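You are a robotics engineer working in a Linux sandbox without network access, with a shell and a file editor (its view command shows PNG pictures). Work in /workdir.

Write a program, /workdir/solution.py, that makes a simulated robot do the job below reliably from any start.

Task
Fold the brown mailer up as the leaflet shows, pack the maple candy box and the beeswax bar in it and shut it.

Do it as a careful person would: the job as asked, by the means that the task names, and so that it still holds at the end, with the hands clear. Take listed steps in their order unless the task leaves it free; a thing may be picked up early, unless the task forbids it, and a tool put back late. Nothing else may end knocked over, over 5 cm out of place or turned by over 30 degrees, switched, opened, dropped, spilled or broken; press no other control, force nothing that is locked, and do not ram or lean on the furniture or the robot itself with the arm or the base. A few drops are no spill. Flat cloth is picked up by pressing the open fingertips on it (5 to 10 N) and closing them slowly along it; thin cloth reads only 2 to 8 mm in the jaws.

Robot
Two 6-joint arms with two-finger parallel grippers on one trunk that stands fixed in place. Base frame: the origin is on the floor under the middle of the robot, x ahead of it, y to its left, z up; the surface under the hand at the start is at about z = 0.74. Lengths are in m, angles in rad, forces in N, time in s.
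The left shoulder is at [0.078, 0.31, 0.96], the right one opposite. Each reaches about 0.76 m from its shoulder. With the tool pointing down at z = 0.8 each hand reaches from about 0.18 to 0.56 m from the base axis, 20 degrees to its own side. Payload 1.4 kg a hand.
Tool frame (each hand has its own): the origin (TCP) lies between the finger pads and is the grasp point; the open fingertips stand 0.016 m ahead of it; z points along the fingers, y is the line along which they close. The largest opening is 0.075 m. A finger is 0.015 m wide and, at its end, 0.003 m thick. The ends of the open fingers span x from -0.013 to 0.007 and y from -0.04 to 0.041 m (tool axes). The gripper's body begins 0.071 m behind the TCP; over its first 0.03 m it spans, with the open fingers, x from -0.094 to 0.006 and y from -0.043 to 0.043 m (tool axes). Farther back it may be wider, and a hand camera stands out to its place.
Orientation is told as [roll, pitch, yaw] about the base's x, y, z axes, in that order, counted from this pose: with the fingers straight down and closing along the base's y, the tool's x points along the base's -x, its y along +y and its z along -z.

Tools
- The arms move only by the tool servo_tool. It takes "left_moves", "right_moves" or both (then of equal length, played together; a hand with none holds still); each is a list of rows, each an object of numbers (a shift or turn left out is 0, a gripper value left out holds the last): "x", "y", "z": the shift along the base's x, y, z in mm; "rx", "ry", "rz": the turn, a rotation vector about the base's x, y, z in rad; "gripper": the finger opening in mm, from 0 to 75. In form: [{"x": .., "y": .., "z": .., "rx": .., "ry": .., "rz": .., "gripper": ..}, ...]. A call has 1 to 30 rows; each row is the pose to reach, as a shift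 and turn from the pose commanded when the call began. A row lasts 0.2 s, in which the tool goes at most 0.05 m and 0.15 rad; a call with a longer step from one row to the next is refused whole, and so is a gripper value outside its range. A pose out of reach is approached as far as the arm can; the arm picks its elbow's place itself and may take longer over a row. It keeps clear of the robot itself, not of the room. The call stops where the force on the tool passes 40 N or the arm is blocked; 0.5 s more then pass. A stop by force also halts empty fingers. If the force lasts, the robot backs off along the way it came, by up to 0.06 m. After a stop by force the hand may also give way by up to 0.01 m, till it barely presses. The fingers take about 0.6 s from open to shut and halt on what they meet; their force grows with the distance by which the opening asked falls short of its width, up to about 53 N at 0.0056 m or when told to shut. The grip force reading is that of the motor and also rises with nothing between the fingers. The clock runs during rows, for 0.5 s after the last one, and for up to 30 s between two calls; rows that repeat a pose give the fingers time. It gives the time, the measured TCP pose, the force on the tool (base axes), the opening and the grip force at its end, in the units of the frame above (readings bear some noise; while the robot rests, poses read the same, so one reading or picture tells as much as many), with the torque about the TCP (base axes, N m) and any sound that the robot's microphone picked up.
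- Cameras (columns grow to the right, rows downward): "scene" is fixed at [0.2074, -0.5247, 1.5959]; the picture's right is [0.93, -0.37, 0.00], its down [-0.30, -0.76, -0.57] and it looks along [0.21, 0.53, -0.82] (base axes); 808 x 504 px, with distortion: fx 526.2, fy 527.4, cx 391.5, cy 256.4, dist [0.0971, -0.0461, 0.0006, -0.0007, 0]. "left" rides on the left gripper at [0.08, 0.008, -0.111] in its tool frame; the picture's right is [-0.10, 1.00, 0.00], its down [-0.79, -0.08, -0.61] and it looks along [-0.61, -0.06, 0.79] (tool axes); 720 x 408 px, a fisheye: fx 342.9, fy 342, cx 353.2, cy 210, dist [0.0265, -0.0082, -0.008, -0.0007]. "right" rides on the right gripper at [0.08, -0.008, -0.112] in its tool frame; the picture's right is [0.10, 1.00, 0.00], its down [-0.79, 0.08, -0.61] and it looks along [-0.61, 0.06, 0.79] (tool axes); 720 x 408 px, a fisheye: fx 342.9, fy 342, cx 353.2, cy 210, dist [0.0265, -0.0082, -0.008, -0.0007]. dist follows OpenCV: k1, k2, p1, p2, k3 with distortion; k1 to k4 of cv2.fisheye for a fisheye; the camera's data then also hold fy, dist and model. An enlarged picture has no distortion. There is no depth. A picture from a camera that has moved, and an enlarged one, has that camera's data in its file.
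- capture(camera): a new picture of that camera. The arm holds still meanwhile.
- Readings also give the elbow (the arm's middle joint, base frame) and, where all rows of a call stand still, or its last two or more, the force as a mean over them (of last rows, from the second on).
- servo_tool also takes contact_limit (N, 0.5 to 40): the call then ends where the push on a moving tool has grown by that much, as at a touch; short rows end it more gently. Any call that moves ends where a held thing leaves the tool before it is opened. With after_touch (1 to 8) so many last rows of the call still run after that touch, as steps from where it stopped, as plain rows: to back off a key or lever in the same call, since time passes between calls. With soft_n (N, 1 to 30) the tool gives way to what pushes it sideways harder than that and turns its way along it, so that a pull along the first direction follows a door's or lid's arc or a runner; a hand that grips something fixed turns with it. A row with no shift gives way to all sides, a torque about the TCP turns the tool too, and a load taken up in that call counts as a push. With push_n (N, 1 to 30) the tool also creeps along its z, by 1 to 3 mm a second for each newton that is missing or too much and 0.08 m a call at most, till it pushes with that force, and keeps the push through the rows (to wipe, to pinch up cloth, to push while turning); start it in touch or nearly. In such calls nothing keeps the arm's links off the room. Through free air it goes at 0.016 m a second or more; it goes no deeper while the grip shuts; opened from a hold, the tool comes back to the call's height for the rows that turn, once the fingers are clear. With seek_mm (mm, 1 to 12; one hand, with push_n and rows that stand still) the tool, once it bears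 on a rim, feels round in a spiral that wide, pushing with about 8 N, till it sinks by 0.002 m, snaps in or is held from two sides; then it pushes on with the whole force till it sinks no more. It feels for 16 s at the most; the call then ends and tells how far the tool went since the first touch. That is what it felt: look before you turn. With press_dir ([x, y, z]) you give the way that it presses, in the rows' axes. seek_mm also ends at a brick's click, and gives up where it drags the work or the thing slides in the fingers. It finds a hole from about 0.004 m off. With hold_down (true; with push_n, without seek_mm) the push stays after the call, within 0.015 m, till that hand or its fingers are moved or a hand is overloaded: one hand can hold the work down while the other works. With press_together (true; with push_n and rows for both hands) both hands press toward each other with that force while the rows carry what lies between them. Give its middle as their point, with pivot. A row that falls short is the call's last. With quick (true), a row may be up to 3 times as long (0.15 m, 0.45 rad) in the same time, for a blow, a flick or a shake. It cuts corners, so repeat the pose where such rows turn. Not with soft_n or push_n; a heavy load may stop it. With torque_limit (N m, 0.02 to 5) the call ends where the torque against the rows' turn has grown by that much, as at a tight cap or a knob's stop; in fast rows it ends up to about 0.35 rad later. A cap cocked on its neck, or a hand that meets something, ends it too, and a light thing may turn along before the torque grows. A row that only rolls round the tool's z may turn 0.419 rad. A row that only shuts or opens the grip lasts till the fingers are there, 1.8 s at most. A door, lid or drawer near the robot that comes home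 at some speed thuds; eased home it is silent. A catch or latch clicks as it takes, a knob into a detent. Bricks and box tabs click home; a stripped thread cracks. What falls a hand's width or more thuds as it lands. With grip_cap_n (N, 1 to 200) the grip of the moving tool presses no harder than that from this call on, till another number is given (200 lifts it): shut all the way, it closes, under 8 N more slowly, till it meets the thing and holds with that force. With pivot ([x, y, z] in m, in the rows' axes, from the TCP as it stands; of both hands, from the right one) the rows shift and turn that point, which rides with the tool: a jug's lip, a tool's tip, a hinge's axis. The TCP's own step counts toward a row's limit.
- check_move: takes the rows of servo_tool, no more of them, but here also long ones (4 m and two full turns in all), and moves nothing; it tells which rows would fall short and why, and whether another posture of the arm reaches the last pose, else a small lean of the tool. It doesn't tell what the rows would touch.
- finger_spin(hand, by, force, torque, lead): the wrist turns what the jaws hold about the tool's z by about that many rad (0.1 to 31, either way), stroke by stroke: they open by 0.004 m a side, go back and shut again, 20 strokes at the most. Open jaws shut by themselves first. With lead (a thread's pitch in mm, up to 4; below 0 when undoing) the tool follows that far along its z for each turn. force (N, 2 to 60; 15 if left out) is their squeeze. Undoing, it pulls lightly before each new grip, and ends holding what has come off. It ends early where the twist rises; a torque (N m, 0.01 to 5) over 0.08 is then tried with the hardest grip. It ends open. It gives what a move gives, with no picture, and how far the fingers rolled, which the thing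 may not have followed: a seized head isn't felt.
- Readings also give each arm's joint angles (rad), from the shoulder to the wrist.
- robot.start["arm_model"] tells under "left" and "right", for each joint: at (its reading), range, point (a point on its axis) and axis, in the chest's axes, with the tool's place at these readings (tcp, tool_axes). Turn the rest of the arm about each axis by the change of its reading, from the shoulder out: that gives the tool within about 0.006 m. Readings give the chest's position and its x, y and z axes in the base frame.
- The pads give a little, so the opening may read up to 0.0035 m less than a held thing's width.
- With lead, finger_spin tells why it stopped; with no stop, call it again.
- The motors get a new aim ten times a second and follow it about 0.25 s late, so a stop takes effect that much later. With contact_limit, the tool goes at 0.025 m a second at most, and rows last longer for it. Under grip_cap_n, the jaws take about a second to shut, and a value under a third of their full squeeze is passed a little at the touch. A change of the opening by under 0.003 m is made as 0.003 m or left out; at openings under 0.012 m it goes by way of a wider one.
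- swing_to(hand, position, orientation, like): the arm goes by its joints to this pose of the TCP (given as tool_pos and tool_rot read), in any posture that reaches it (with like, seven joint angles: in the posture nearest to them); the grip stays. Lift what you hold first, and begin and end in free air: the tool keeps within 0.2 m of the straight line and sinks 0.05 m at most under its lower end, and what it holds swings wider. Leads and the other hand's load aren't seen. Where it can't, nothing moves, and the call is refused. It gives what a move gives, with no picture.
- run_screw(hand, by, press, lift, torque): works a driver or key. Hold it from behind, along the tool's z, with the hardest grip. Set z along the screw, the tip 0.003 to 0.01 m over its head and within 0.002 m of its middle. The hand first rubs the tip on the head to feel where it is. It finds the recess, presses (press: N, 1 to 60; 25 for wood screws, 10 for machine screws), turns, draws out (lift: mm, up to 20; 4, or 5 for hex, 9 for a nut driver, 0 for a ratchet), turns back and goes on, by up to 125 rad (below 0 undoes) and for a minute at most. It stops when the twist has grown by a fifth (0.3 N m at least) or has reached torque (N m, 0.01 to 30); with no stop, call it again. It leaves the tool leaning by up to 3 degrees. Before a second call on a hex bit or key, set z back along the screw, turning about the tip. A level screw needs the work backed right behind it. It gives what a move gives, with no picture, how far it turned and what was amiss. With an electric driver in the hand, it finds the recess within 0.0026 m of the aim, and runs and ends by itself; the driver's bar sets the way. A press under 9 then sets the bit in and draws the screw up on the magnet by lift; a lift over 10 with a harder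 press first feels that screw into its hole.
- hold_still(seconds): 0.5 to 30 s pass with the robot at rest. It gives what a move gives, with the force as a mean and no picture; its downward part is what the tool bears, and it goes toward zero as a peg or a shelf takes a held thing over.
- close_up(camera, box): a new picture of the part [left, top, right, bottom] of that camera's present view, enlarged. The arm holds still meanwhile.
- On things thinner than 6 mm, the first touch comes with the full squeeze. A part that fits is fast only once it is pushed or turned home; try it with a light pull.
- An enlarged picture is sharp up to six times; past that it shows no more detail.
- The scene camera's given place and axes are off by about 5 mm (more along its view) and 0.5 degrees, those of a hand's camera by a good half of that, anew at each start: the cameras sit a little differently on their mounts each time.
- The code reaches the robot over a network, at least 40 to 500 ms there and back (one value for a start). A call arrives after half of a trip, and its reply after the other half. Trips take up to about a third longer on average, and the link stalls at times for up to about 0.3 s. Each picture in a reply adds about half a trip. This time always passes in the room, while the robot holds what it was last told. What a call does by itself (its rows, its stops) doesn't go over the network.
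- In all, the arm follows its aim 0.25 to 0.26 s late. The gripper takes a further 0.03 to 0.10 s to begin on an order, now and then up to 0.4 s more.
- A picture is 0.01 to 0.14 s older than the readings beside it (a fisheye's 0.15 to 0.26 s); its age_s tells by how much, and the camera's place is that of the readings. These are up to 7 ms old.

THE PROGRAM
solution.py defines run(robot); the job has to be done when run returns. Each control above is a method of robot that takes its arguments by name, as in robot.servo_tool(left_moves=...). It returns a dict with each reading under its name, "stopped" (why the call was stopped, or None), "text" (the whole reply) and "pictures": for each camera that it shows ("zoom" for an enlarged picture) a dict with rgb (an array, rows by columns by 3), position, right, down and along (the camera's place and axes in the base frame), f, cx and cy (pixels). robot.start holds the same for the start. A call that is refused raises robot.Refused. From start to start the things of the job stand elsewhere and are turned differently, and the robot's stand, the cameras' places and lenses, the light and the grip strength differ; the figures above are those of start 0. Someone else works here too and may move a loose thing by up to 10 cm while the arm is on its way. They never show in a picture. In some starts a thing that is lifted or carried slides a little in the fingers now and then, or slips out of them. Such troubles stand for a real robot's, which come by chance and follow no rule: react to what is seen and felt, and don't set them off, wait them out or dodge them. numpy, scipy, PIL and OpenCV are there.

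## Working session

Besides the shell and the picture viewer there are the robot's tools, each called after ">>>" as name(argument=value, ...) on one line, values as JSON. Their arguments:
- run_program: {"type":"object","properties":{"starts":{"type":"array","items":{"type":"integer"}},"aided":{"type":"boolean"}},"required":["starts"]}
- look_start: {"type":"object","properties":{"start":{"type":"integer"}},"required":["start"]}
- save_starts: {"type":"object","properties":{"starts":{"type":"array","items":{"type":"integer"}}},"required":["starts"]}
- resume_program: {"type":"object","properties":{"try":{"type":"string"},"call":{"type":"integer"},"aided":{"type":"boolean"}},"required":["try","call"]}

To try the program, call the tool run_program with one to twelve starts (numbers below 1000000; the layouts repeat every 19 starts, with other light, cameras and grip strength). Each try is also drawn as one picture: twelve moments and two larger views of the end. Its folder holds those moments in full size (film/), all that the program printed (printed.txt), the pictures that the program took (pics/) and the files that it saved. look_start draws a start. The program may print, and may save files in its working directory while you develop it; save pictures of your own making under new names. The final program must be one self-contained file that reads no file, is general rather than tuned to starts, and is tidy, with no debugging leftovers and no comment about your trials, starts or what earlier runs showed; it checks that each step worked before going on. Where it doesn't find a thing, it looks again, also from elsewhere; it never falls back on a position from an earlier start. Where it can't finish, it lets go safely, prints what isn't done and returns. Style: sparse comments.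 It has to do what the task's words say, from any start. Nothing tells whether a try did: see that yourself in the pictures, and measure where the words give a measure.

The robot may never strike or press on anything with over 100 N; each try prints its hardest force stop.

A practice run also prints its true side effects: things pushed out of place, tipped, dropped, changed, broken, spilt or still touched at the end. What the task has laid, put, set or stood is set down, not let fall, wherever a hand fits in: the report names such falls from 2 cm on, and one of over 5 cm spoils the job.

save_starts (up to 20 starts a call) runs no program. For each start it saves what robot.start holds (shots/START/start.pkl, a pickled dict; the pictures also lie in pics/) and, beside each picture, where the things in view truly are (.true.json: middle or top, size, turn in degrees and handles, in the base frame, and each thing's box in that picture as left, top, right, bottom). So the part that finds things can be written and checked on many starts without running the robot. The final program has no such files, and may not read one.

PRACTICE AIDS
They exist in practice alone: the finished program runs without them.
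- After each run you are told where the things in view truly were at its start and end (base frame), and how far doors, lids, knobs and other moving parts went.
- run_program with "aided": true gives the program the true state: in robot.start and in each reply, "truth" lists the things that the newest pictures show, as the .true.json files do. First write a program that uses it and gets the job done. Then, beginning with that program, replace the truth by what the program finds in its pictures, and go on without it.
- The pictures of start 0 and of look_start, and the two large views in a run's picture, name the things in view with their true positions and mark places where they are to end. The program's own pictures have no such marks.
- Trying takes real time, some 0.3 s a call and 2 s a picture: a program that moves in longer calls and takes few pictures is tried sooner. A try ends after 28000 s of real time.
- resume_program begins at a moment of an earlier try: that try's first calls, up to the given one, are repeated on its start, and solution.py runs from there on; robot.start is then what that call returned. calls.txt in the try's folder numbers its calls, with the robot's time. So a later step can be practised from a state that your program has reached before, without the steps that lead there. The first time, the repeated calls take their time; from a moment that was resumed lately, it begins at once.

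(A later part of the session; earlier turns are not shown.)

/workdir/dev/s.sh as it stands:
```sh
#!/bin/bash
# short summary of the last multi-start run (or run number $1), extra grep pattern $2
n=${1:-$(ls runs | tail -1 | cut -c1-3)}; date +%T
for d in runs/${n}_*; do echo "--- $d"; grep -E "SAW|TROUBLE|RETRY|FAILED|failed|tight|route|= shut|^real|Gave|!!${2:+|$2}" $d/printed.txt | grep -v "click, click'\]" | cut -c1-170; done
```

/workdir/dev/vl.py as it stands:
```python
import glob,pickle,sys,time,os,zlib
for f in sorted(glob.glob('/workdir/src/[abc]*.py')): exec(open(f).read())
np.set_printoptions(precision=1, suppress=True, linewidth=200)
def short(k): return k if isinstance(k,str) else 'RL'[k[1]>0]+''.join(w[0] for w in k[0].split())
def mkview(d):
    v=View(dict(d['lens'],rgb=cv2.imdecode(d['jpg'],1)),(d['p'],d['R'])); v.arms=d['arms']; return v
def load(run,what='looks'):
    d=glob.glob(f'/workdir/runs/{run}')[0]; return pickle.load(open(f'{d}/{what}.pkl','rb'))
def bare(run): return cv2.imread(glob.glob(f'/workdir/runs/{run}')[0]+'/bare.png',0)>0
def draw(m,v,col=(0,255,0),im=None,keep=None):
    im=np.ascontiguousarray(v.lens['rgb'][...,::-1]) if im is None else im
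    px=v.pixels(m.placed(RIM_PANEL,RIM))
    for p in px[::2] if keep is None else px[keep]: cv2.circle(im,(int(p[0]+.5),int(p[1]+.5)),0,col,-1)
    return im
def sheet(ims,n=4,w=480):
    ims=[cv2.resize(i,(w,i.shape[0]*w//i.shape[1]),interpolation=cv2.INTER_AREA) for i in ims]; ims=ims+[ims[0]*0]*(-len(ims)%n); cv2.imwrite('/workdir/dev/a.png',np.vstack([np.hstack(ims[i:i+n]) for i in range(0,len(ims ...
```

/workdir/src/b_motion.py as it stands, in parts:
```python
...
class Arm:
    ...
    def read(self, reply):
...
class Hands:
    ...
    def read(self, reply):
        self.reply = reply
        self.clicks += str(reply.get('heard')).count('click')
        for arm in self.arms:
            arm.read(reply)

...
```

>>> run_program(starts=[11,13,12,14,15,18], aided=true)

```text
start 11: the program ran to its end; ended at 880 s after 358 calls; force stops 0; side effects: none; picture: runs/088_start11/film.png
truly, at the start (base frame, m): brown mailer middle [0.279, 0.023, 0.741], turned -101.0 degrees; maple candy box middle [0.473, 0.249, 0.749], turned -58.0 degrees; brown mailer inside top [0.283, 0.022, 0.743], turned -101.0 degrees; beeswax bar middle [0.47, -0.228, 0.748], turned 70.0 degrees; brown mailer left inner wall middle [0.317, 0.208, 0.741], turned to 0.0 degrees (shut 90.0, open 0.0); brown mailer left wall top middle [0.31, 0.175, 0.741], turned to 0.0 degrees (shut 90.0, open 0.0); brown mailer left back ear middle [0.383, 0.113, 0.741], turned to 0.0 degrees (shut 90.0, open 0.0); brown mailer left outer wall middle [0.303, 0.14, 0.741], turned to -0.0 degrees (shut 90.0, open 0.0); brown mailer left lid wing middle [0.465, 0.088, 0.741], turned to 0.0 degrees (shut 90.0, open 0.0); brown mailer left front ear middle [0.218, 0.146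, 0.741], turned to -0.0 degrees (shut 90.0, open 0.0); brown mailer back wall middle [0.363, 0.006, 0.741], turned to -0.0 degrees (shut 90.0, open 0.0); brown mailer lid middle [0.446, -0.011, 0.741], turned to -0.0 degrees (shut 90.0, open 0.0); end wall middle [0.315, -0.78, 0.798], turned -90.0 degrees; brown mailer front wall middle [0.196, 0.04, 0.741], turned to 0.0 degrees (shut 90.0, open 0.0); brown mailer tuck flap middle [0.524, -0.026, 0.741], turned to -0.0 degrees (shut 90.0, open 0.0); comb frame middle [0.315, -0.82, 0.792], turned -90.0 degrees
truly, at the end (base frame, m): brown mailer middle [0.394, 0.014, 0.741], turned -91.0 degrees; brown mailer left wall top middle [0.395, 0.1, 0.805], turned to 89.8 degrees (shut 90.0, open 0.0); brown mailer right wall top middle [0.393, -0.071, 0.805], turned to 89.8 degrees (shut 90.0, open 0.0); brown mailer left outer wall middle [0.395, 0.103, 0.773], turned to 89.6 degrees (shut 90.0, open 0.0); brown mailer left inner wall middle [0.395, 0.096, 0.774], turned to 89.5 degrees (shut 90.0, open 0.0); brown mailer right outer wall middle [0.393, -0.074, 0.773], turned to 89.6 degrees (shut 90.0, open 0.0); brown mailer right inner wall middle [0.393, -0.067, 0.774], turned to 89.5 degrees (shut 90.0, open 0.0); brown mailer lid middle [0.395, 0.014, 0.802], turned to 91.5 degrees (shut 90.0, open 0.0); brown mailer front wall middle [0.34, 0.015, 0.773], turned to 89.3 degrees (shut 90.0, open 0.0); leaflet middle [0.683, 0.03, 0.873], turned -88.0 degrees
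truly, parts that move: brown mailer left inner wall turns from 90 (shut) to 0 (open) degrees: 0 at the start, 0 to 110.5 on the way, 89.5 at the end; brown mailer left wall top turns from 90 (shut) to 0 (open) degrees: 0 at the start, -0.5 to 94.8 on the way, 89.8 at the end; brown mailer left back ear turns from 90 (shut) to 0 (open) degrees: 0 at the start, -16.6 to 152.7 on the way, 89.5 at the end; brown mailer left outer wall turns from 90 (shut) to 0 (open) degrees: -0 at the start, -1.8 to 90.5 on the way, 89.6 at the end; brown mailer left lid wing turns from 90 (shut) to 0 (open) degrees: 0 at the start, -8.8 to 152.7 on the way, 89.3 at the end; brown mailer left front ear turns from 90 (shut) to 0 (open) degrees: -0 at the start, -8.2 to 161.6 on the way, 89.5 at the end; brown mailer back wall turns from 90 (shut) to 0 (open) degrees: -0 at the start, -0 to 114.5 on the way, 91 at the end; brown mailer lid turns from 90 (shut) to 0 (open) degrees: -0 at the start, -59.6 to 91.5 on the way, 91.5 at the end

start 13: the program ran to its end; ended at 904 s after 371 calls; force stops 0; side effects: none; picture: runs/088_start13/film.png
truly, at the start (base frame, m): brown mailer middle [0.307, 0.001, 0.741], turned -107.0 degrees; maple candy box middle [0.47, 0.418, 0.749], turned -167.0 degrees; brown mailer inside top [0.311, 0.0, 0.743], turned -107.0 degrees; beeswax bar middle [0.315, -0.326, 0.748], turned 56.0 degrees; brown mailer right outer wall middle [0.271, -0.113, 0.741], turned to -0.0 degrees (shut 90.0, open 0.0); brown mailer right back ear middle [0.354, -0.128, 0.741], turned to 0.0 degrees (shut 90.0, open 0.0); brown mailer right wall top middle [0.26, -0.147, 0.741], turned to 0.0 degrees (shut 90.0, open 0.0); brown mailer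 right inner wall middle [0.25, -0.179, 0.741], turned to 0.0 degrees (shut 90.0, open 0.0); brown mailer back wall middle [0.389, -0.025, 0.741], turned to -0.0 degrees (shut 90.0, open 0.0); brown mailer right front ear middle [0.194, -0.077, 0.741], turned to -0.0 degrees (shut 90.0, open 0.0); brown mailer right lid wing middle [0.439, -0.145, 0.741], turned to 0.0 degrees (shut 90.0, open 0.0); brown mailer front wall middle [0.226, 0.027, 0.741], turned to 0.0 degrees (shut 90.0, open 0.0); brown mailer left front ear middle [0.259, 0.13, 0.741], turned to -0.0 degrees (shut 90.0, open 0.0); brown mailer left outer wall middle [0.343, 0.116, 0.741], turned to -0.0 degrees (shut 90.0, open 0.0); brown mailer left wall top middle [0.353, 0.149, 0.741], turned to 0.0 degrees (shut 90.0, open 0.0); brown mailer lid middle [0.468, -0.05, 0.741], turned to -0.0 degrees (shut 90.0, open 0.0)
truly, at the end (base frame, m): brown mailer left wall top middle [0.404, 0.089, 0.804], turned to 93.1 degrees (shut 90.0, open 0.0); brown mailer right wall top middle [0.395, -0.081, 0.804], turned to 93.8 degrees (shut 90.0, open 0.0); brown mailer left outer wall middle [0.404, 0.092, 0.773], turned to 89.6 degrees (shut 90.0, open 0.0); brown mailer left inner wall middle [0.404, 0.085, 0.773], turned to 86.3 degrees (shut 90.0, open 0.0); brown mailer right outer wall middle [0.395, -0.085, 0.773], turned to 89.6 degrees (shut 90.0, open 0.0); brown mailer right inner wall middle [0.395, -0.077, 0.773], turned to 85.5 degrees (shut 90.0, open 0.0); brown mailer lid middle [0.4, 0.004, 0.802], turned to 91.5 degrees (shut 90.0, open 0.0); brown mailer front wall middle [0.345, 0.007, 0.773], turned to 89.3 degrees (shut 90.0, open 0.0); leaflet middle [0.696, 0.065, 0.873], turned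 -91.0 degrees
truly, parts that move: brown mailer right outer wall turns from 90 (shut) to 0 (open) degrees: -0 at the start, -0.1 to 90.4 on the way, 89.6 at the end; brown mailer right back ear turns from 90 (shut) to 0 (open) degrees: 0 at the start, -27.6 to 154.7 on the way, 89.5 at the end; brown mailer right wall top turns from 90 (shut) to 0 (open) degrees: 0 at the start, -0.1 to 98.7 on the way, 93.8 at the end; brown mailer right inner wall turns from 90 (shut) to 0 (open) degrees: 0 at the start, 0 to 107.2 on the way, 85.5 at the end; brown mailer back wall turns from 90 (shut) to 0 (open) degrees: -0 at the start, -0 to 109.5 on the way, 91 at the end; brown mailer right front ear turns from 90 (shut) to 0 (open) degrees: -0 at the start, -11.8 to 155 on the way, 89.5 at the end; brown mailer right lid wing turns from 90 (shut) to 0 (open) degrees: 0 at the start, -25.1 to 147.7 on the way, 89 at the end; brown mailer front wall turns from 90 (shut) to 0 (open) degrees: 0 at the start, 0 to 140.6 on the way, 89.3 at the end

start 12: the program ran to its end; ended at 976 s after 393 calls; force stops 0; side effects: none; picture: runs/088_start12/film.png
truly, at the start (base frame, m): brown mailer middle [0.307, -0.023, 0.741], turned -106.0 degrees; maple candy box middle [0.472, 0.144, 0.749], turned 35.0 degrees; brown mailer inside top [0.311, -0.024, 0.743], turned -106.0 degrees; beeswax bar middle [0.451, -0.308, 0.748], turned 50.0 degrees; brown mailer right back ear middle [0.358, -0.151, 0.741], turned to 0.0 degrees (shut 90.0, open 0.0); brown mailer right outer wall middle [0.274, -0.139, 0.741], turned to -0.0 degrees (shut 90.0, open 0.0); brown mailer right wall top middle [0.264, -0.172, 0.741], turned to 0.0 degrees (shut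 90.0, open 0.0); brown mailer right lid wing middle [0.443, -0.167, 0.741], turned to 0.0 degrees (shut 90.0, open 0.0); brown mailer right inner wall middle [0.255, -0.205, 0.741], turned to 0.0 degrees (shut 90.0, open 0.0); brown mailer back wall middle [0.39, -0.047, 0.741], turned to -0.0 degrees (shut 90.0, open 0.0); brown mailer lid middle [0.47, -0.07, 0.741], turned to -0.0 degrees (shut 90.0, open 0.0); brown mailer right front ear middle [0.196, -0.104, 0.741], turned to -0.0 degrees (shut 90.0, open 0.0); brown mailer tuck flap middle [0.547, -0.093, 0.741], turned to -0.0 degrees (shut 90.0, open 0.0); brown mailer front wall middle [0.226, 0.0, 0.741], turned to 0.0 degrees (shut 90.0, open 0.0); brown mailer left back ear middle [0.419, 0.058, 0.741], turned to 0.0 degrees (shut 90.0, open 0.0); brown mailer left lid wing middle [0.498, 0.026, 0.741], turned to 0.0 degrees (shut 90.0, open 0.0)
truly, at the end (base frame, m): brown mailer middle [0.431, -0.016, 0.741], turned -91.0 degrees; brown mailer right lid wing middle [0.427, -0.092, 0.816], turned to 90.0 degrees (shut 90.0, open 0.0); brown mailer right wall top middle [0.43, -0.101, 0.805], turned to 89.6 degrees (shut 90.0, open 0.0); brown mailer right outer wall middle [0.43, -0.104, 0.773], turned to 89.6 degrees (shut 90.0, open 0.0); brown mailer left wall top middle [0.432, 0.07, 0.805], turned to 89.5 degrees (shut 90.0, open 0.0); brown mailer right inner wall middle [0.43, -0.097, 0.774], turned to 89.7 degrees (shut 90.0, open 0.0); brown mailer left lid wing middle [0.428, 0.061, 0.816], turned to 92.2 degrees (shut 90.0, open 0.0); brown mailer left outer wall middle [0.432, 0.073, 0.773], turned to 89.6 degrees (shut 90.0, open 0.0); brown mailer left inner wall middle [0.432,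 0.066, 0.774], turned to 89.8 degrees (shut 90.0, open 0.0); brown mailer tuck flap middle [0.371, -0.015, 0.857], turned to 49.2 degrees (shut 90.0, open 0.0); brown mailer lid middle [0.441, -0.016, 0.835], turned to 53.9 degrees (shut 90.0, open 0.0); brown mailer front wall middle [0.378, -0.015, 0.773], turned to 90.8 degrees (shut 90.0, open 0.0); leaflet middle [0.706, -0.058, 0.873], turned -94.0 degrees
truly, parts that move: brown mailer right back ear turns from 90 (shut) to 0 (open) degrees: 0 at the start, -29.2 to 161.9 on the way, 89.5 at the end; brown mailer right outer wall turns from 90 (shut) to 0 (open) degrees: -0 at the start, -0 to 90.5 on the way, 89.6 at the end; brown mailer right wall top turns from 90 (shut) to 0 (open) degrees: 0 at the start, -0.4 to 98.1 on the way, 89.6 at the end; brown mailer right lid wing turns from 90 (shut) to 0 (open) degrees: 0 at the start, -24.9 to 153.8 on the way, 90 at the end; brown mailer right inner wall turns from 90 (shut) to 0 (open) degrees: 0 at the start, 0 to 108.4 on the way, 89.7 at the end; brown mailer back wall turns from 90 (shut) to 0 (open) degrees: -0 at the start, -0 to 113 on the way, 91.2 at the end; brown mailer lid turns from 90 (shut) to 0 (open) degrees: -0 at the start, -60.6 to 87.1 on the way, 53.9 at the end; brown mailer right front ear turns from 90 (shut) to 0 (open) degrees: -0 at the start, -10.9 to 165.2 on the way, 89.5 at the end

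start 14: the program ran to its end; ended at 758 s after 308 calls; force stops 0; side effects: none; picture: runs/088_start14/film.png
truly, at the start (base frame, m): brown mailer middle [0.37, -0.143, 0.741], turned -102.0 degrees; maple candy box middle [0.425, 0.321, 0.749], turned 12.0 degrees; brown mailer inside top [0.374, -0.144, 0.743], turned -102.0 degrees; beeswax bar middle [0.567, -0.353, 0.748], turned -33.0 degrees; brown mailer left inner wall middle [0.41, 0.042, 0.741], turned to 0.0 degrees (shut 90.0, open 0.0); brown mailer left front ear middle [0.311, -0.019, 0.741], turned to -0.0 degrees (shut 90.0, open 0.0); brown mailer left wall top middle [0.403, 0.008, 0.741], turned to 0.0 degrees (shut 90.0, open 0.0); brown mailer left outer wall middle [0.396, -0.026, 0.741], turned to -0.0 degrees (shut 90.0, open 0.0); brown mailer left back ear middle [0.476, -0.055, 0.741], turned to 0.0 degrees (shut 90.0, open 0.0); brown mailer front wall middle [0.287, -0.125, 0.741], turned to 0.0 degrees (shut 90.0, open 0.0); brown mailer right inner wall middle [0.33, -0.328, 0.741], turned to 0.0 degrees (shut 90.0, open 0.0); brown mailer right wall top middle [0.337, -0.294, 0.741], turned to 0.0 degrees (shut 90.0, open 0.0); brown mailer back wall middle [0.454, -0.161, 0.741], turned to -0.0 degrees (shut 90.0, open 0.0); brown mailer left lid wing middle [0.557, -0.081, 0.741], turned to 0.0 degrees (shut 90.0, open 0.0); brown mailer right outer wall middle [0.345, -0.26, 0.741], turned to -0.0 degrees (shut 90.0, open 0.0); end wall middle [0.415, -0.88, 0.798], turned -90.0 degrees
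truly, at the end (base frame, m): brown mailer middle [0.39, -0.006, 0.741], turned -90.0 degrees; maple candy box middle [0.396, 0.025, 0.752], turned 0.0 degrees; beeswax bar middle [0.466, -0.425, 0.748], turned -1.0 degrees; brown mailer right lid wing middle [0.447, -0.106, 0.857], turned to -3.5 degrees (shut 90.0, open 0.0); brown mailer left lid wing middle [0.444, 0.094, 0.857], turned to 1.1 degrees (shut 90.0, open 0.0); brown mailer right wall top middle [0.391, -0.091, 0.804], turned to 90.5 degrees (shut 90.0, open 0.0); brown mailer left wall top middle [0.39, 0.079, 0.805], turned to 89.8 degrees (shut 90.0, open 0.0); brown mailer left outer wall middle [0.39, 0.083, 0.773], turned to 89.6 degrees (shut 90.0, open 0.0); brown mailer right outer wall middle [0.391, -0.095, 0.773], turned to 89.6 degrees (shut 90.0, open 0.0); brown mailer right back ear middle [0.421, -0.091, 0.772], turned to 89.5 degrees (shut 90.0, open 0.0); brown mailer left back ear middle [0.42, 0.079, 0.772], turned to 89.5 degrees (shut 90.0, open 0.0); brown mailer left inner wall middle [0.39, 0.075, 0.774], turned to 89.6 degrees (shut 90.0, open 0.0); brown mailer right inner wall middle [0.391, -0.087, 0.773], turned to 88.8 degrees (shut 90.0, open 0.0); brown mailer left front ear middle [0.359, 0.079, 0.772], turned to 89.5 degrees (shut 90.0, open 0.0); brown mailer right front ear middle [0.36, -0.091, 0.772], turned to 89.5 degrees (shut 90.0, open 0.0); brown mailer lid middle [0.445, -0.006, 0.857], turned to 0.1 degrees (shut 90.0, open 0.0)
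truly, parts that move: brown mailer left inner wall turns from 90 (shut) to 0 (open) degrees: 0 at the start, 0 to 110.5 on the way, 89.6 at the end; brown mailer left front ear turns from 90 (shut) to 0 (open) degrees: -0 at the start, -2.6 to 163.1 on the way, 89.5 at the end; brown mailer left wall top turns from 90 (shut) to 0 (open) degrees: 0 at the start, -0.2 to 90.8 on the way, 89.8 at the end; brown mailer left outer wall turns from 90 (shut) to 0 (open) degrees: -0 at the start, -1.2 to 90.5 on the way, 89.6 at the end; brown mailer left back ear turns from 90 (shut) to 0 (open) degrees: 0 at the start, -17.2 to 153.3 on the way, 89.5 at the end; brown mailer front wall turns from 90 (shut) to 0 (open) degrees: 0 at the start, 0 to 135.8 on the way, 89.2 at the end; brown mailer right inner wall turns from 90 (shut) to 0 (open) degrees: 0 at the start, 0 to 106.8 on the way, 88.8 at the end; brown mailer right wall top turns from 90 (shut) to 0 (open) degrees: 0 at the start, 0 to 99 on the way, 90.5 at the end

start 15: the program ran to its end; ended at 506 s after 208 calls; force stops 0; side effects: none; picture: runs/088_start15/film.png
truly, at the start (base frame, m): brown mailer middle [0.373, 0.007, 0.741], turned -64.0 degrees; maple candy box middle [0.398, 0.278, 0.749], turned -48.0 degrees; brown mailer inside top [0.376, 0.009, 0.743], turned -64.0 degrees; beeswax bar middle [0.582, -0.221, 0.748], turned -141.0 degrees; brown mailer left inner wall middle [0.29, 0.177, 0.741], turned to 0.0 degrees (shut 90.0, open 0.0); brown mailer left wall top middle [0.305, 0.146, 0.741], turned to 0.0 degrees (shut 90.0, open 0.0); brown mailer left outer wall middle [0.32, 0.115, 0.741], turned to -0.0 degrees (shut 90.0, open 0.0); brown mailer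 left front ear middle [0.25, 0.068, 0.741], turned to -0.0 degrees (shut 90.0, open 0.0); brown mailer left back ear middle [0.401, 0.142, 0.741], turned to 0.0 degrees (shut 90.0, open 0.0); brown mailer left lid wing middle [0.482, 0.171, 0.741], turned to 0.0 degrees (shut 90.0, open 0.0); brown mailer front wall middle [0.296, -0.03, 0.741], turned to 0.0 degrees (shut 90.0, open 0.0); brown mailer back wall middle [0.45, 0.044, 0.741], turned to -0.0 degrees (shut 90.0, open 0.0); brown mailer lid middle [0.525, 0.081, 0.741], turned to -0.0 degrees (shut 90.0, open 0.0); end wall middle [0.415, -0.83, 0.798], turned -90.0 degrees; brown mailer right front ear middle [0.345, -0.127, 0.741], turned to -0.0 degrees (shut 90.0, open 0.0); brown mailer right outer wall middle [0.425, -0.101, 0.741], turned to -0.0 degrees (shut 90.0, open 0.0)
truly, at the end (base frame, m): brown mailer middle [0.373, 0.006, 0.79], turned -102.0 degrees; maple candy box middle [0.462, 0.413, 0.749], turned 1.0 degrees; brown mailer inside top [0.377, 0.005, 0.788], turned -102.0 degrees; beeswax bar middle [0.463, -0.412, 0.748], turned 179.0 degrees; brown mailer left front ear middle [0.388, 0.114, 0.857], turned to -0.9 degrees (shut 90.0, open 0.0); brown mailer left inner wall middle [0.415, 0.19, 0.791], turned to 0.5 degrees (shut 90.0, open 0.0); brown mailer left wall top middle [0.407, 0.157, 0.791], turned to 0.7 degrees (shut 90.0, open 0.0); brown mailer left outer wall middle [0.399, 0.123, 0.791], turned to 0.5 degrees (shut 90.0, open 0.0); brown mailer left back ear middle [0.455, 0.099, 0.752], turned to -6.9 degrees (shut 90.0, open 0.0); brown mailer right inner wall middle [0.333, -0.179, 0.79], turned to -0.0 degrees (shut 90.0, open 0.0); brown mailer right wall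 top middle [0.34, -0.146, 0.79], turned to 0.2 degrees (shut 90.0, open 0.0); brown mailer left lid wing middle [0.534, 0.073, 0.757], turned to 0.0 degrees (shut 90.0, open 0.0); brown mailer right front ear middle [0.341, -0.099, 0.857], turned to -1.3 degrees (shut 90.0, open 0.0); brown mailer right outer wall middle [0.347, -0.112, 0.79], turned to 0.1 degrees (shut 90.0, open 0.0); brown mailer right lid wing middle [0.491, -0.123, 0.76], turned to 7.5 degrees (shut 90.0, open 0.0); brown mailer right back ear middle [0.408, -0.113, 0.752], turned to -6.2 degrees (shut 90.0, open 0.0)
truly, parts that move: brown mailer left inner wall turns from 90 (shut) to 0 (open) degrees: 0 at the start, 0 to 0.5 on the way, 0.5 at the end; brown mailer left wall top turns from 90 (shut) to 0 (open) degrees: 0 at the start, 0 to 0.7 on the way, 0.7 at the end; brown mailer left outer wall turns from 90 (shut) to 0 (open) degrees: -0 at the start, -1.3 to 4 on the way, 0.5 at the end; brown mailer left front ear turns from 90 (shut) to 0 (open) degrees: -0 at the start, -1.3 to 1.4 on the way, -0.9 at the end; brown mailer left back ear turns from 90 (shut) to 0 (open) degrees: 0 at the start, -24 to 0 on the way, -6.9 at the end; brown mailer left lid wing turns from 90 (shut) to 0 (open) degrees: 0 at the start, 0 to 0.1 on the way, 0 at the end; brown mailer front wall turns from 90 (shut) to 0 (open) degrees: 0 at the start, 0 to 135 on the way, 77.6 at the end; brown mailer back wall turns from 90 (shut) to 0 (open) degrees: -0 at the start, -0 to 108.4 on the way, 74.2 at the end

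start 18: the program ran to its end; ended at 27 s after 20 calls; force stops 0; side effects: none; picture: runs/088_start18/film.png
truly, at the start (base frame, m): brown mailer middle [0.243, -0.047, 0.741], turned -120.0 degrees; maple candy box middle [0.542, 0.247, 0.749], turned -99.0 degrees; brown mailer inside top [0.247, -0.049, 0.743], turned -120.0 degrees; beeswax bar middle [0.473, -0.316, 0.748], turned -106.0 degrees; brown mailer left wall top middle [0.32, 0.088, 0.741], turned to 0.0 degrees (shut 90.0, open 0.0); brown mailer left outer wall middle [0.303, 0.057, 0.741], turned to -0.0 degrees (shut 90.0, open 0.0); brown mailer left inner wall middle [0.337, 0.117, 0.741], turned to 0.0 degrees (shut 90.0, open 0.0); brown mailer left back ear middle [0.37, 0.006, 0.741], turned to 0.0 degrees (shut 90.0, open 0.0); brown mailer left front ear middle [0.224, 0.089, 0.741], turned to -0.0 degrees (shut 90.0, open 0.0); brown mailer back wall middle [0.318, -0.089, 0.741], turned to -0.0 degrees (shut 90.0, open 0.0); brown mailer left lid wing middle [0.44, -0.044, 0.741], turned to 0.0 degrees (shut 90.0, open 0.0); brown mailer front wall middle [0.169, -0.005, 0.741], turned to 0.0 degrees (shut 90.0, open 0.0); brown mailer lid middle [0.391, -0.131, 0.741], turned to -0.0 degrees (shut 90.0, open 0.0); end wall middle [0.315, -0.83, 0.798], turned -90.0 degrees; brown mailer right outer wall middle [0.184, -0.151, 0.741], turned to -0.0 degrees (shut 90.0, open 0.0); brown mailer right back ear middle [0.263, -0.183, 0.741], turned to 0.0 degrees (shut 90.0, open 0.0)
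truly, at the end (base frame, m): brown mailer middle [0.243, -0.047, 0.741], turned -120.0 degrees; maple candy box middle [0.542, 0.247, 0.749], turned -99.0 degrees; brown mailer inside top [0.247, -0.049, 0.743], turned -120.0 degrees; beeswax bar middle [0.473, -0.316, 0.748], turned -106.0 degrees; brown mailer left back ear middle [0.37, 0.006, 0.741], turned to 0.0 degrees (shut 90.0, open 0.0); brown mailer left outer wall middle [0.303, 0.057, 0.741], turned to -0.0 degrees (shut 90.0, open 0.0); brown mailer back wall middle [0.318, -0.089, 0.741], turned to -0.0 degrees (shut 90.0, open 0.0); brown mailer left wall top middle [0.32, 0.088, 0.741], turned to 0.0 degrees (shut 90.0, open 0.0); brown mailer left lid wing middle [0.44, -0.044, 0.741], turned to 0.0 degrees (shut 90.0, open 0.0); brown mailer left inner wall middle [0.337, 0.117, 0.741], turned to 0.0 degrees (shut 90.0, open 0.0); brown mailer left front ear middle [0.224, 0.089, 0.741], turned to -0.0 degrees (shut 90.0, open 0.0); brown mailer lid middle [0.391, -0.131, 0.741], turned to -0.0 degrees (shut 90.0, open 0.0); brown mailer front wall middle [0.169, -0.005, 0.741], turned to 0.0 degrees (shut 90.0, open 0.0); brown mailer right back ear middle [0.263, -0.183, 0.741], turned to 0.0 degrees (shut 90.0, open 0.0); brown mailer right outer wall middle [0.184, -0.151, 0.741], turned to -0.0 degrees (shut 90.0, open 0.0); brown mailer tuck flap middle [0.46, -0.17, 0.741], turned to -0.0 degrees (shut 90.0, open 0.0)
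truly, parts that move: brown mailer left wall top turns from 90 (shut) to 0 (open) degrees: 0 at the start, 0 to 0 on the way, 0 at the end; brown mailer left outer wall turns from 90 (shut) to 0 (open) degrees: -0 at the start, -0 to -0 on the way, -0 at the end; brown mailer left inner wall turns from 90 (shut) to 0 (open) degrees: 0 at the start, 0 to 0 on the way, 0 at the end; brown mailer left back ear turns from 90 (shut) to 0 (open) degrees: 0 at the start, 0 to 0 on the way, 0 at the end; brown mailer left front ear turns from 90 (shut) to 0 (open) degrees: -0 at the start, -0 to -0 on the way, -0 at the end; brown mailer back wall turns from 90 (shut) to 0 (open) degrees: -0 at the start, -0 to -0 on the way, -0 at the end; brown mailer left lid wing turns from 90 (shut) to 0 (open) degrees: 0 at the start, 0 to 0 on the way, 0 at the end; brown mailer front wall turns from 90 (shut) to 0 (open) degrees: 0 at the start, 0 to 0 on the way, 0 at the end
```

```bash
cd /workdir && dev/s.sh 088; tail -12 runs/088_start18/printed.txt | cut -c1-200 | grep -v '^ *$'
```

```text
21:16:42
--- runs/088_start11
   !! 172 ['the left forearm leant on something, up to 6 N']
358   880s = shut     | 394,14,0,-1d,t0 
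real 1025
--- runs/088_start12
   !! 172 ['the right forearm leant on something, up to 18 N', 'stopped in row 17 (right hand): the arm was blocked; the commanded pose is now the measured one']
   TROUBLE stopped in row 17 (right hand): the arm was blocked; the commanded pose is now the measured one
   RETRY fold_ears 1
   !! 186 ['the right forearm leant on something, up to 7 N']
   RETRY shut_lid 1
   TROUBLE the fingers missed the front wall
FAILED shut the fingers missed the front wall
393   976s failed     | 431,-16,0,-1d,t0 lid=54? tuck=49
real 1118
--- runs/088_start13
   !! 184 ['the left forearm leant on something, up to 12 N']
371   904s = shut     | 400,4,0,-3d,t0 
real 1064
--- runs/088_start14
   RETRY pack 1
   TROUBLE the maple candy box is not to be seen
FAILED packC the maple candy box is not to be seen
308   757s failed     | 390,-6,0,0d,t0 
real 870
--- runs/088_start15
   SAW front 9 22936 [12.7 -0.1 -0.5] front 78+17 back 19+37 lid -28-55 tuck 0+17 Lbe -7+8 Lw 0-16 Lo 0+26 Li 0+9 Rfe -1-12 Rbe -6+7 Rw 8-14 Ro 0+18
   SAW front 10 28612 [ 14.  -23.6  -1. ] front 78+14 back 19+62 lid -28-76 tuck 0+21 Lw 0-18 Lo 0+20 Ro 0+34
   SAW front 11 41404 [32.5 49.4  2.5] front 78+11 back 19+55 lid -28+34 tuck 0+33 Lfe -1-18 Lbe -7+32 Lw 0-24 Lo 0+13 Li 0+13 Rfe -1-8 Rbe -6-30 Ro 0+18 Ri -0-16
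   TROUBLE the mailer has no shape that can be made out
   SAW front 12 24312 [18.9 -6.2  0.9] front 78+12 back 19+45 lid -28-64 tuck 0+19 Lw 0-26 Lo 0+31 Li 0-10 Rbe -6-33 Rw 8-20 Ro 0+26 Ri -0-45
   SAW front 13 24028 [ -2.9 -19.1   5.6] front 78+23 back 19+17 lid -28-24 Lfe -1-7 Lo 0+7 Li 0+13 Rfe -1-21 Rbe -6+29 Rw 8-14 Ro 0+43 Ri -0-48
   SAW front 14 36876 [34.7 31.9  1.8] front 116-33 back 19+56 lid -27-56 tuck 0-33 Lfe -1-28 Lbe -7+20 Lw 0-96 Lo 0+32 Li 0-17 Rfe -1-9 Rbe -6-34 Rw 8-40 Ro 0+13 Ri -0+9
FAILED front the mailer has no shape that can be made out
208   505s failed     | 373,6,49,-12d,t56 front=116? back=19? lid=-27? Lbe=-7 Rbe=-6
real 604
--- runs/088_start18
   tight right room 11@0 arms 215@0 [0.83, 0.72, 0.93, 1.48, 1.57, 0.04]
   tight left room 8@0 arms 169@0 [0.38, 0.44, 1.51, 1.5, 1.63, 0.41]
   tight right room -44@0 arms 169@0 [0.87, 1.18, 0.24, 1.54, 1.26, 0.84]
   TROUBLE the right arm cannot reach
   tight right room 10@0 arms 214@0 [0.84, 0.72, 0.93, 1.49, 1.57, 0.04]
   tight right room 10@0 arms 213@0 [0.84, 0.72, 0.94, 1.49, 1.57, 0.04]
   RETRY <lambda> 1
   tight right room 11@0 arms 215@0 [0.83, 0.73, 0.93, 1.48, 1.57, 0.04]
   tight left room 8@0 arms 169@0 [0.38, 0.44, 1.51, 1.5, 1.63, 0.41]
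   tight right room -44@0 arms 169@0 [0.87, 1.18, 0.24, 1.54, 1.26, 0.84]
   TROUBLE the right arm cannot reach
   tight right room 9@0 arms 215@0 [0.83, 0.73, 0.92, 1.5, 1.57, 0.04]
   tight right room 8@0 arms 216@0 [0.83, 0.73, 0.92, 1.5, 1.56, 0.04]
FAILED cal the right arm cannot reach
 20    26s failed     | 243,-47,0,-30d,t0 
real 23
   tight right room 10@0 arms 213@0 [0.84, 0.72, 0.94, 1.49, 1.57, 0.04]
   RETRY <lambda> 1
   tight right room 11@0 arms 215@0 [0.83, 0.73, 0.93, 1.48, 1.57, 0.04]
   tight left room 8@0 arms 169@0 [0.38, 0.44, 1.51, 1.5, 1.63, 0.41]
   tight right room -44@0 arms 169@0 [0.87, 1.18, 0.24, 1.54, 1.26, 0.84]
   TROUBLE the right arm cannot reach
   tight right room 9@0 arms 215@0 [0.83, 0.73, 0.92, 1.5, 1.57, 0.04]
   tight right room 8@0 arms 216@0 [0.83, 0.73, 0.92, 1.5, 1.56, 0.04]
FAILED cal the right arm cannot reach
 20    26s failed     | 243,-47,0,-30d,t0 
real 23
```

```bash
cd /workdir && grep -v '^ *$' runs/088_start15/printed.txt | sed -n '/= back/,/SAW/p' | cut -c1-190; echo; grep -v '^ *$' runs/088_start12/printed.txt | sed -n '/= front/,/= earsL/p;/= tuck/,$p' | cut -c1-190; echo; grep -h "item" runs/088_start1[1-4]/printed.txt | cut -c1-100
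```

```text
127   289s = back     | 329,10,0,-18d,t0 back=82? lid=-28 Lbe=-10 Rbe=-10 Rw=-2
129   305s moved      | 384,8,1,-10d,t0 back=77?
   saw front 6 468 [0.7 0.2 0.5] 
137   328s moved      | 390,1,1,2d,t0 
   saw front 7 308 [0.5 0.3 0.4] 
146   349s hold       l [-79.5  26.9   6.8] e[-1.5 -3.1  1.8] F[ 0.1 -0.3 17.2] g20 | 390,1,1,2d,t0 
148   355s take wing  r [ 99.8 101.5 119.1] e[ 2.7 -0.  -0.3] F[ 3.9 -0.1 -0.7] g2 | 391,2,1,3d,t1 back=73 Rw=35
149   362s up         r [-60.9 109.1 180.4] e[ 6.9  7.6 -3.5] F[ 1.8  3.1 -1.8] g2 | 365,-11,37,-5d,t41 front=41 back=89 lid=-34 Lo=4 Rw=30
   saw front 8 664 [0.8 0.3 0.2] 
161   392s hold       l [12.3 59.2 -0.8] e[-7.7 -0.8 -5.8] F[-0.8  0.6 27.4] g10 | 401,16,0,-5d,t0 front=20 back=78 lid=-26 Lo=0 Rw=8?
163   397s low        r [-122.6   47.1    2.6] e[-2.5  2.1 -1.1] F[-0.9  3.   2.4] g0 | 401,16,0,-5d,t0 
165   414s held       r [-26.3  45.1  31.1] e[-11.6   0.1   0.1] F[-9.9  0.3 16.4] g0 | 402,16,0,-4d,t0 front=135
   SAW front 9 22936 [12.7 -0.1 -0.5] front 78+17 back 19+37 lid -28-55 tuck 0+17 Lbe -7+8 Lw 0-16 Lo 0+26 Li 0+9 Rfe -1-12 Rbe -6+7 Rw 8-14 Ro 0+18

158   362s = front    | 400,5,0,0d,t0 front=83? Lfe=-1 Rfe=-1
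161   376s take front l [-59.2  47.1  33. ] e[-1.4  2.1 -1.2] F[ 0.8 -0.5  1.3] g2 | 399,5,1,0d,t0 
163   380s moved      | 388,-1,0,0d,t0 
   saw earsR 8 792 [0.4 1.  0.2] 
171   399s hold       l [ -4.2 151.5   2.5] e[-4.2  1.5 -2.5] F[-1.   1.6 27. ] g69 | 388,-1,1,0d,t0 
   !! 172 ['the right forearm leant on something, up to 18 N', 'stopped in row 17 (right hand): the arm was blocked; the commanded pose is now the measured one']
   TROUBLE stopped in row 17 (right hand): the arm was blocked; the commanded pose is now the measured one
   saw earsR 9 608 [-0.5  1.2  0.2] 
   RETRY fold_ears 1
185   431s hold       l [ -4.6 151.5   2.4] e[-4.6  1.5 -2.6] F[-1.3  2.3 26.7] g69 | 389,-1,1,0d,t0 
   !! 186 ['the right forearm leant on something, up to 7 N']
188   447s held back  r [47.7 50.9 23.7] e[4.  1.1 1.3] F[-2.5  0.8  1.3] g0 | 389,-1,1,0d,t0 back=63 Rbe=162
192   468s held front r [-45.2  50.2  20.2] e[-6.9 -0.8  0.9] F[ 2.8 -0.1 -0.9] g0 | 389,-1,1,0d,t0 front=71 Rfe=165 Rbe=96
   saw earsR 10 528 [-0.4  0.7  0.1] 
200   480s = earsR    | 389,-1,1,0d,t0 Rfe=97
202   492s hold       r [ -4.3 152.2   3. ] e[-4.3  2.2 -2. ] F[-2.9  2.2 26.6] g69 | 389,-1,1,0d,t0 
205   508s held back  l [45.  52.7 25.5] e[ 2.1  0.4 -0.3] F[-1.4  0.9  2.1] g0 | 389,-1,1,0d,t0 Lbe=156
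209   528s held front l [-45.   52.4  23.2] e[-6.7 -1.4 -0.6] F[ 2.9  0.3 -0.5] g0 | 389,-1,1,0d,t0 front=74 Lfe=163 Lbe=92
   saw earsL 11 724 [-0.5  0.8  0.2] 
217   541s = earsL    | 389,-1,1,0d,t0 Lfe=96
366   914s = tuck     | 390,0,0,1d,t0 back=91? lid=4? tuck=55?
369   927s 42 128     r [-8.3 -0.3 99.5] e[-4.6 -0.3 -1. ] F[ 0.5 -0.4  1.7] g45 | 405,2,0,0d,t0 lid=55 tuck=108
370   929s 69 119     r [-26.7   4.1  60.4] e[-9.2  4.1 -9.2] F[-1.   1.3  5.9] g52 | 410,1,0,0d,t0 front=91 lid=84 tuck=72
372   941s held       r [-22.4   5.3  70. ] e[16.   5.3  4.1] F[-2.1  4.6 14.2] g75 | 414,3,0,1d,t0 lid=87 tuck=42
   saw shut 21 0 [ 0.1  0.3 -0.1] 
   RETRY shut_lid 1
382   961s take front l [-32.3  21.6  73.3] e[ 20.9 -23.4  38.9] F[-1.   4.1 16. ] g0 | 431,-16,0,0d,t0 tuck=35
   TROUBLE the fingers missed the front wall
   saw shut 22 0 [-0.   1.1  0.5] 
FAILED shut the fingers missed the front wall
393   976s failed     | 431,-16,0,-1d,t0 lid=54? tuck=49
real 1118

   item maple err 0.8 near 15 out 0 at [473.9 244.6] off [-2.2  1. ] 0
   item beesw err 2.5 near 15 out 0 at [ 470.3 -231.4] off [1.6 1.9] 0
   item maple err 1.0 near 30 out 0 at [459.3 410.5] off [-3.3  2.7] 0
   item maple err 3.6 near 7.0 out 28.0 at [411.1  31.6] off [ 0.9 -1.5] 2
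   item beesw err 2.6 near 30 out 0 at [ 457.1 -412.7] off [1.1 1.5] 0
   item beesw err 3.1 near 10.0 out -34.0 at [411.6 -29.8] off [0.1 0. ] 0
   item maple err 1.1 near 15 out 0 at [472.  142.9] off [-0.8  0.3] 0
   item beesw err 2.3 near 15 out 0 at [ 449.  -306.8] off [-0.3  2.5] 0
   item maple err 0.5 near 30 out 0 at [457.  407.3] off [-0.3  0.6] 0
   item maple err 2.6 near 6.0 out 31.0 at [394.1  30. ] off [-0.  1.] 1
   item beesw err 2.3 near 30 out 0 at [ 457.6 -412.5] off [-1.1  2.8] 1
   item beesw err 3.4 near 10.0 out -35.0 at [398.6 -35.4] off [0.8 1.6] -1
   item maple err 1.1 near 15 out 0 at [473.1 412.3] off [-3.6 -0. ] 0
   item beesw err 2.1 near 15 out 0 at [ 311.5 -329.2] off [ 2.8 -0.4] -1
   item maple err 1.3 near 30 out 0 at [457.9 409.1] off [-3.7  1.5] -1
   item maple err 3.1 near 6.0 out 32.0 at [404.4  28.8] off [-0.6  2.3] -1
   item beesw err 2.5 near 30 out 0 at [ 459.7 -413. ] off [3.5 1.5] -1
   item beesw err 2.3 near 7.0 out -31.0 at [405.9 -33.9] off [1.1 2.6] -1
   item maple err 1.1 near 15 out 0 at [420.  323.7] off [-2.9  0.6] 0
   item beesw err 1.7 near 15 out 0 at [ 567.1 -348. ] off [4.1 3.4] 0
   item maple err 1.0 near 30 out 0 at [459.3 410.5] off [-2.9  0.6] 0
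   item maple err 6.3 near 4.0 out 29.0 at [389.4  26.1] off [-3.6 -1. ] -1
   item maple err 6.6 near 3.0 out 30.0 at [389.   26.6] off [-4.  -0.5] -2
```

```bash
cd /workdir && cat > dev/v8.py <<'E'
exec(open('/workdir/dev/vl.py').read())
ims=[]
for a in sys.argv[3:]:
    run,i,ks=a.split(':'); l=load(run)[int(i)]
    for k in ks: ims.append(np.ascontiguousarray(mkview(l['views'][int(k)]).lens['rgb'][:300,150:570,::-1]))
sheet(ims,int(sys.argv[1]),int(sys.argv[2]))
E
python3 dev/v8.py 3 520 088_start14:-1:01 088_start15:9:2 088_start12:21:02 088_start15:9:3
```

```text
(no output)
```

View /workdir/dev/a.png

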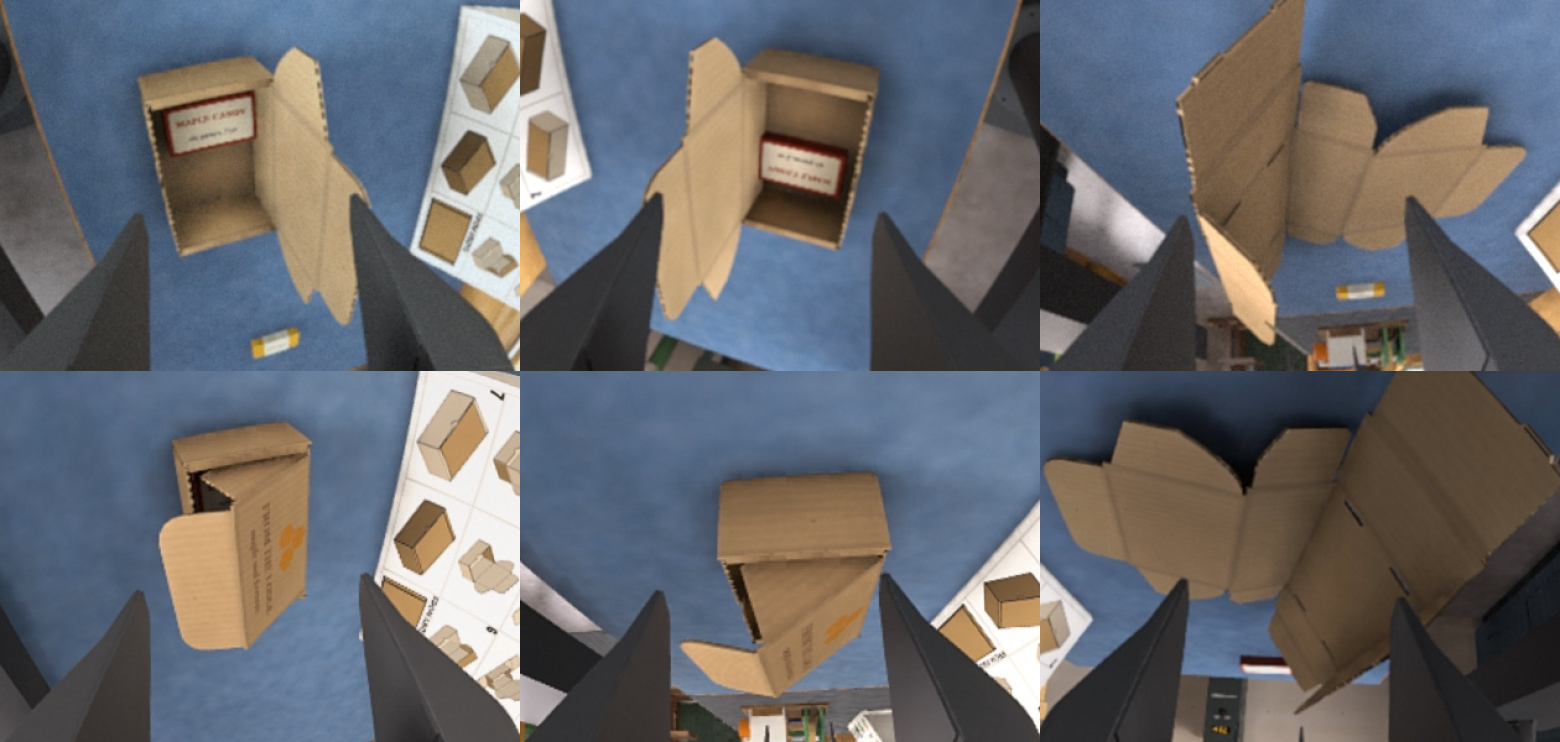

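```bash
cd /workdir && cat > dev/lg.py <<'E'
import pickle,sys,numpy as np
np.set_printoptions(precision=0,suppress=True,linewidth=200)
M,L=pickle.load(open(f'runs/{sys.argv[1]}/log.pkl','rb'))
for n,name,r in L:
    if int(sys.argv[2])<=n<=int(sys.argv[3]):
        T={t['name']:t for t in r.get('truth',[])}; m=T.get('brown mailer'); s=f"{n} {name[:5]} {r.get('time',0):.1f}"
        if 'left_tool_pos' in r and name!='capture':
            for a in ('left','right'): s+=f" {a[0]}{np.array(r[a+'_tool_pos'])*1000-[0,0,740]} F{np.array(r[a+'_wrist_force'])} g{r[a+'_finger_gap']*1000:.0f}"+(f" q{r[a+'_joint angles']}" if len(sys.argv)>4 else '')
        if m: s+=f" | {np.array(m['centre'])*1000-[0,0,741]} t{m['tilt']} y{m['yaw']+90}"
        print(s,' '.join(f"{k[13:18]}={T[k]['now']}" for k in ('brown mailer front wall','brown mailer back wall','brown mailer lid','brown mailer tuck flap') if k in T))
E
python3 dev/lg.py 088_start15 164 171; ls runs/088_start15/pics | sed -n '/^16[5-9]/p'; python3 dev/lg.py 088_start12 171 172 q;  grep -E '^ *172' runs/088_start12/calls.txt | cut -c1-300
```

```text
164 servo 403.9 l[413.  80.  12.] F[ 0. -0. 28.] g10 r[372. -34.  47.] F[-10.   0.  19.] g0 | [402.  16.   0.] t0 y-4.0 front=134.8 back =77.8
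165 hold_ 413.6 l[413.  80.  12.] F[ 2.  2. 28.] g10 r[372. -34.  46.] F[-10.   1.  16.] g0 | [402.  16.   0.] t0 y-4.0 front=135.0 back =77.8
166 servo 419.0 l[395.  69.  20.] F[-2. -1. 35.] g10 r[310. -29.  90.] F[  8.   6. -18.] g0 | [375.   5.  16.] t11 y-10.0 front=84.4 back =77.9 lid=-25.6
167 servo 421.5 l[423.  71.  52.] F[ 1. -0.  0.] g10 r[309. -27. 111.] F[-0. -1. -0.] g0 | [364.   8.  27.] t29 y-16.0 front=81.9 back =77.4 lid=-27.469963978884575
168 servo 425.6 l[375. 144. 302.] F[-0.  1. -2.] g75 r[ 357. -113.  292.] F[-2. -2. -2.] g75 | [373.   6.  49.] t56 y-12.0 front=77.6
169 captu 0.0 | [373.   6.  49.] t56 y-12.0 front=77.6
170 captu 0.0 | [373.   6.  49.] t56 y-12.0 front=77.6 back =19.327074543481743
171 servo 429.6 l[440. 215. 155.] F[-2.  1. -1.] g75 r[ 408. -185.  154.] F[-2. -0. -1.] g75 | [373.   6.  49.] t56 y-12.0 front=77.6
169_left.json
169_left.png
171 servo 399.4 l[382. 160.  12.] F[-1.  2. 27.] g69 q[0.244, 0.585, 0.0, 2.1, 0.335, 0.979, -1.314] r[ 414. -204.  151.] F[-2.  0. -0.] g75 q[0.108, 0.407, 0.0, 1.707, 1.023, 0.976, -1.471] | [388.  -1.   1.] t0 y0.0 front=83.1 back =72.95172694200934
172 servo 403.8 l[389. 158.  19.] F[-1.  2.  7.] g69 q[0.243, 0.571, 0.0, 2.091, 0.328, 0.969, -1.314] r[ 492. -166.   41.] F[ 1. -1. -0.] g0 q[0.019, 1.339, 0.0, 0.754, 1.297, 0.616, -0.419] | [388.  -1.   1.] t0 y0.0 
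172 403.8 s servo_tool
```

```bash
cd /workdir && ls runs/088_start12/film; python3 dev/lg.py 088_start12 186 187 q;  python3 dev/lg.py 088_start13 184 185 q; python3 dev/lg.py 088_start11 172 173 q; grep -h ^far runs/088_start1*/printed.txt; python3 - <<'E'
import cv2,numpy as np
a=[cv2.imread(f'shots/{s}/pics/000_scene.png') for s in (12,13)]
cv2.imwrite('dev/a.png',np.hstack(a))
E
```

```text
00_0s.png
01_34s.png
02_65s.png
03_107s.png
04_153s.png
05_226s.png
06_297s.png
07_420s.png
08_531s.png
09_740s.png
10_874s.png
11_976s.png
186 servo 435.4 l[381. 160.  11.] F[-2.  1. 28.] g69 q[0.244, 0.586, 0.0, 2.1, 0.337, 0.977, -1.312] r[ 490. -159.   24.] F[-3. -0.  0.] g0 q[0.023, 1.407, 0.0, 0.721, 1.279, 0.592, -0.305] | [389.  -1.   1.] t0 y0.0 back =72.7
187 servo 440.5 l[381. 160.  11.] F[-2.  1. 27.] g69 q[0.244, 0.586, 0.0, 2.1, 0.337, 0.977, -1.312] r[433. -65.  23.] F[-2. -2.  2.] g0 q[0.286, 0.782, 0.0, 2.251, -0.714, 1.033, 1.14] | [389.  -1.   1.] t0 y0.0 front=83.1 back =63.4
184 servo 436.1 l[494. 164.  21.] F[-3. -0.  2.] g0 q[0.009, 1.346, 0.0, 0.848, 1.15, 0.572, -0.323] r[ 389. -156.   13.] F[-2. -1. 29.] g69 q[0.237, 0.599, 0.0, 2.075, 0.34, 0.948, -1.353] | [390.   2.   1.] t0 y1.0 back =64.2
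185 servo 441.0 l[426.  68.  34.] F[-2.  2.  3.] g0 q[0.284, 0.745, 0.0, 2.316, -0.791, 1.028, 1.129] r[ 389. -156.   13.] F[-1.  0. 27.] g69 q[0.237, 0.599, 0.0, 2.075, 0.34, 0.946, -1.353] | [390.   2.   1.] t0 y1.0 front=75.0 back =63.7
172 servo 413.1 l[426.  70.  41.] F[-3.  2.  2.] g0 q[0.286, 0.724, 0.0, 2.351, -0.838, 1.056, 1.162] r[ 385. -152.   10.] F[ 0. -2. 28.] g69 q[0.278, 0.6, 0.0, 2.07, 0.337, 1.005, -1.283] | [391.   9.   1.] t0 y0.0 front=74.6 back =63.6
173 hold_ 419.7 l[428.  70.  41.] F[-0.  1.  2.] g0 q[0.286, 0.724, 0.0, 2.347, -0.838, 1.058, 1.162] r[ 385. -152.   10.] F[ 0. -2. 27.] g69 q[0.278, 0.6, 0.0, 2.07, 0.337, 1.005, -1.281] | [391.   9.   1.] t0 y-1.0 front=74.6 back =62.0
far 592.0 [np.float64(1.6), np.float64(1.9)]
far 588.0 [np.float64(1.2), np.float64(1.3)]
far 600.0 [np.float64(1.1), np.float64(1.0)]
far 712.0 [np.float64(1.0), np.float64(1.3)]
far 688.0 [np.float64(1.3), np.float64(1.7)]
```

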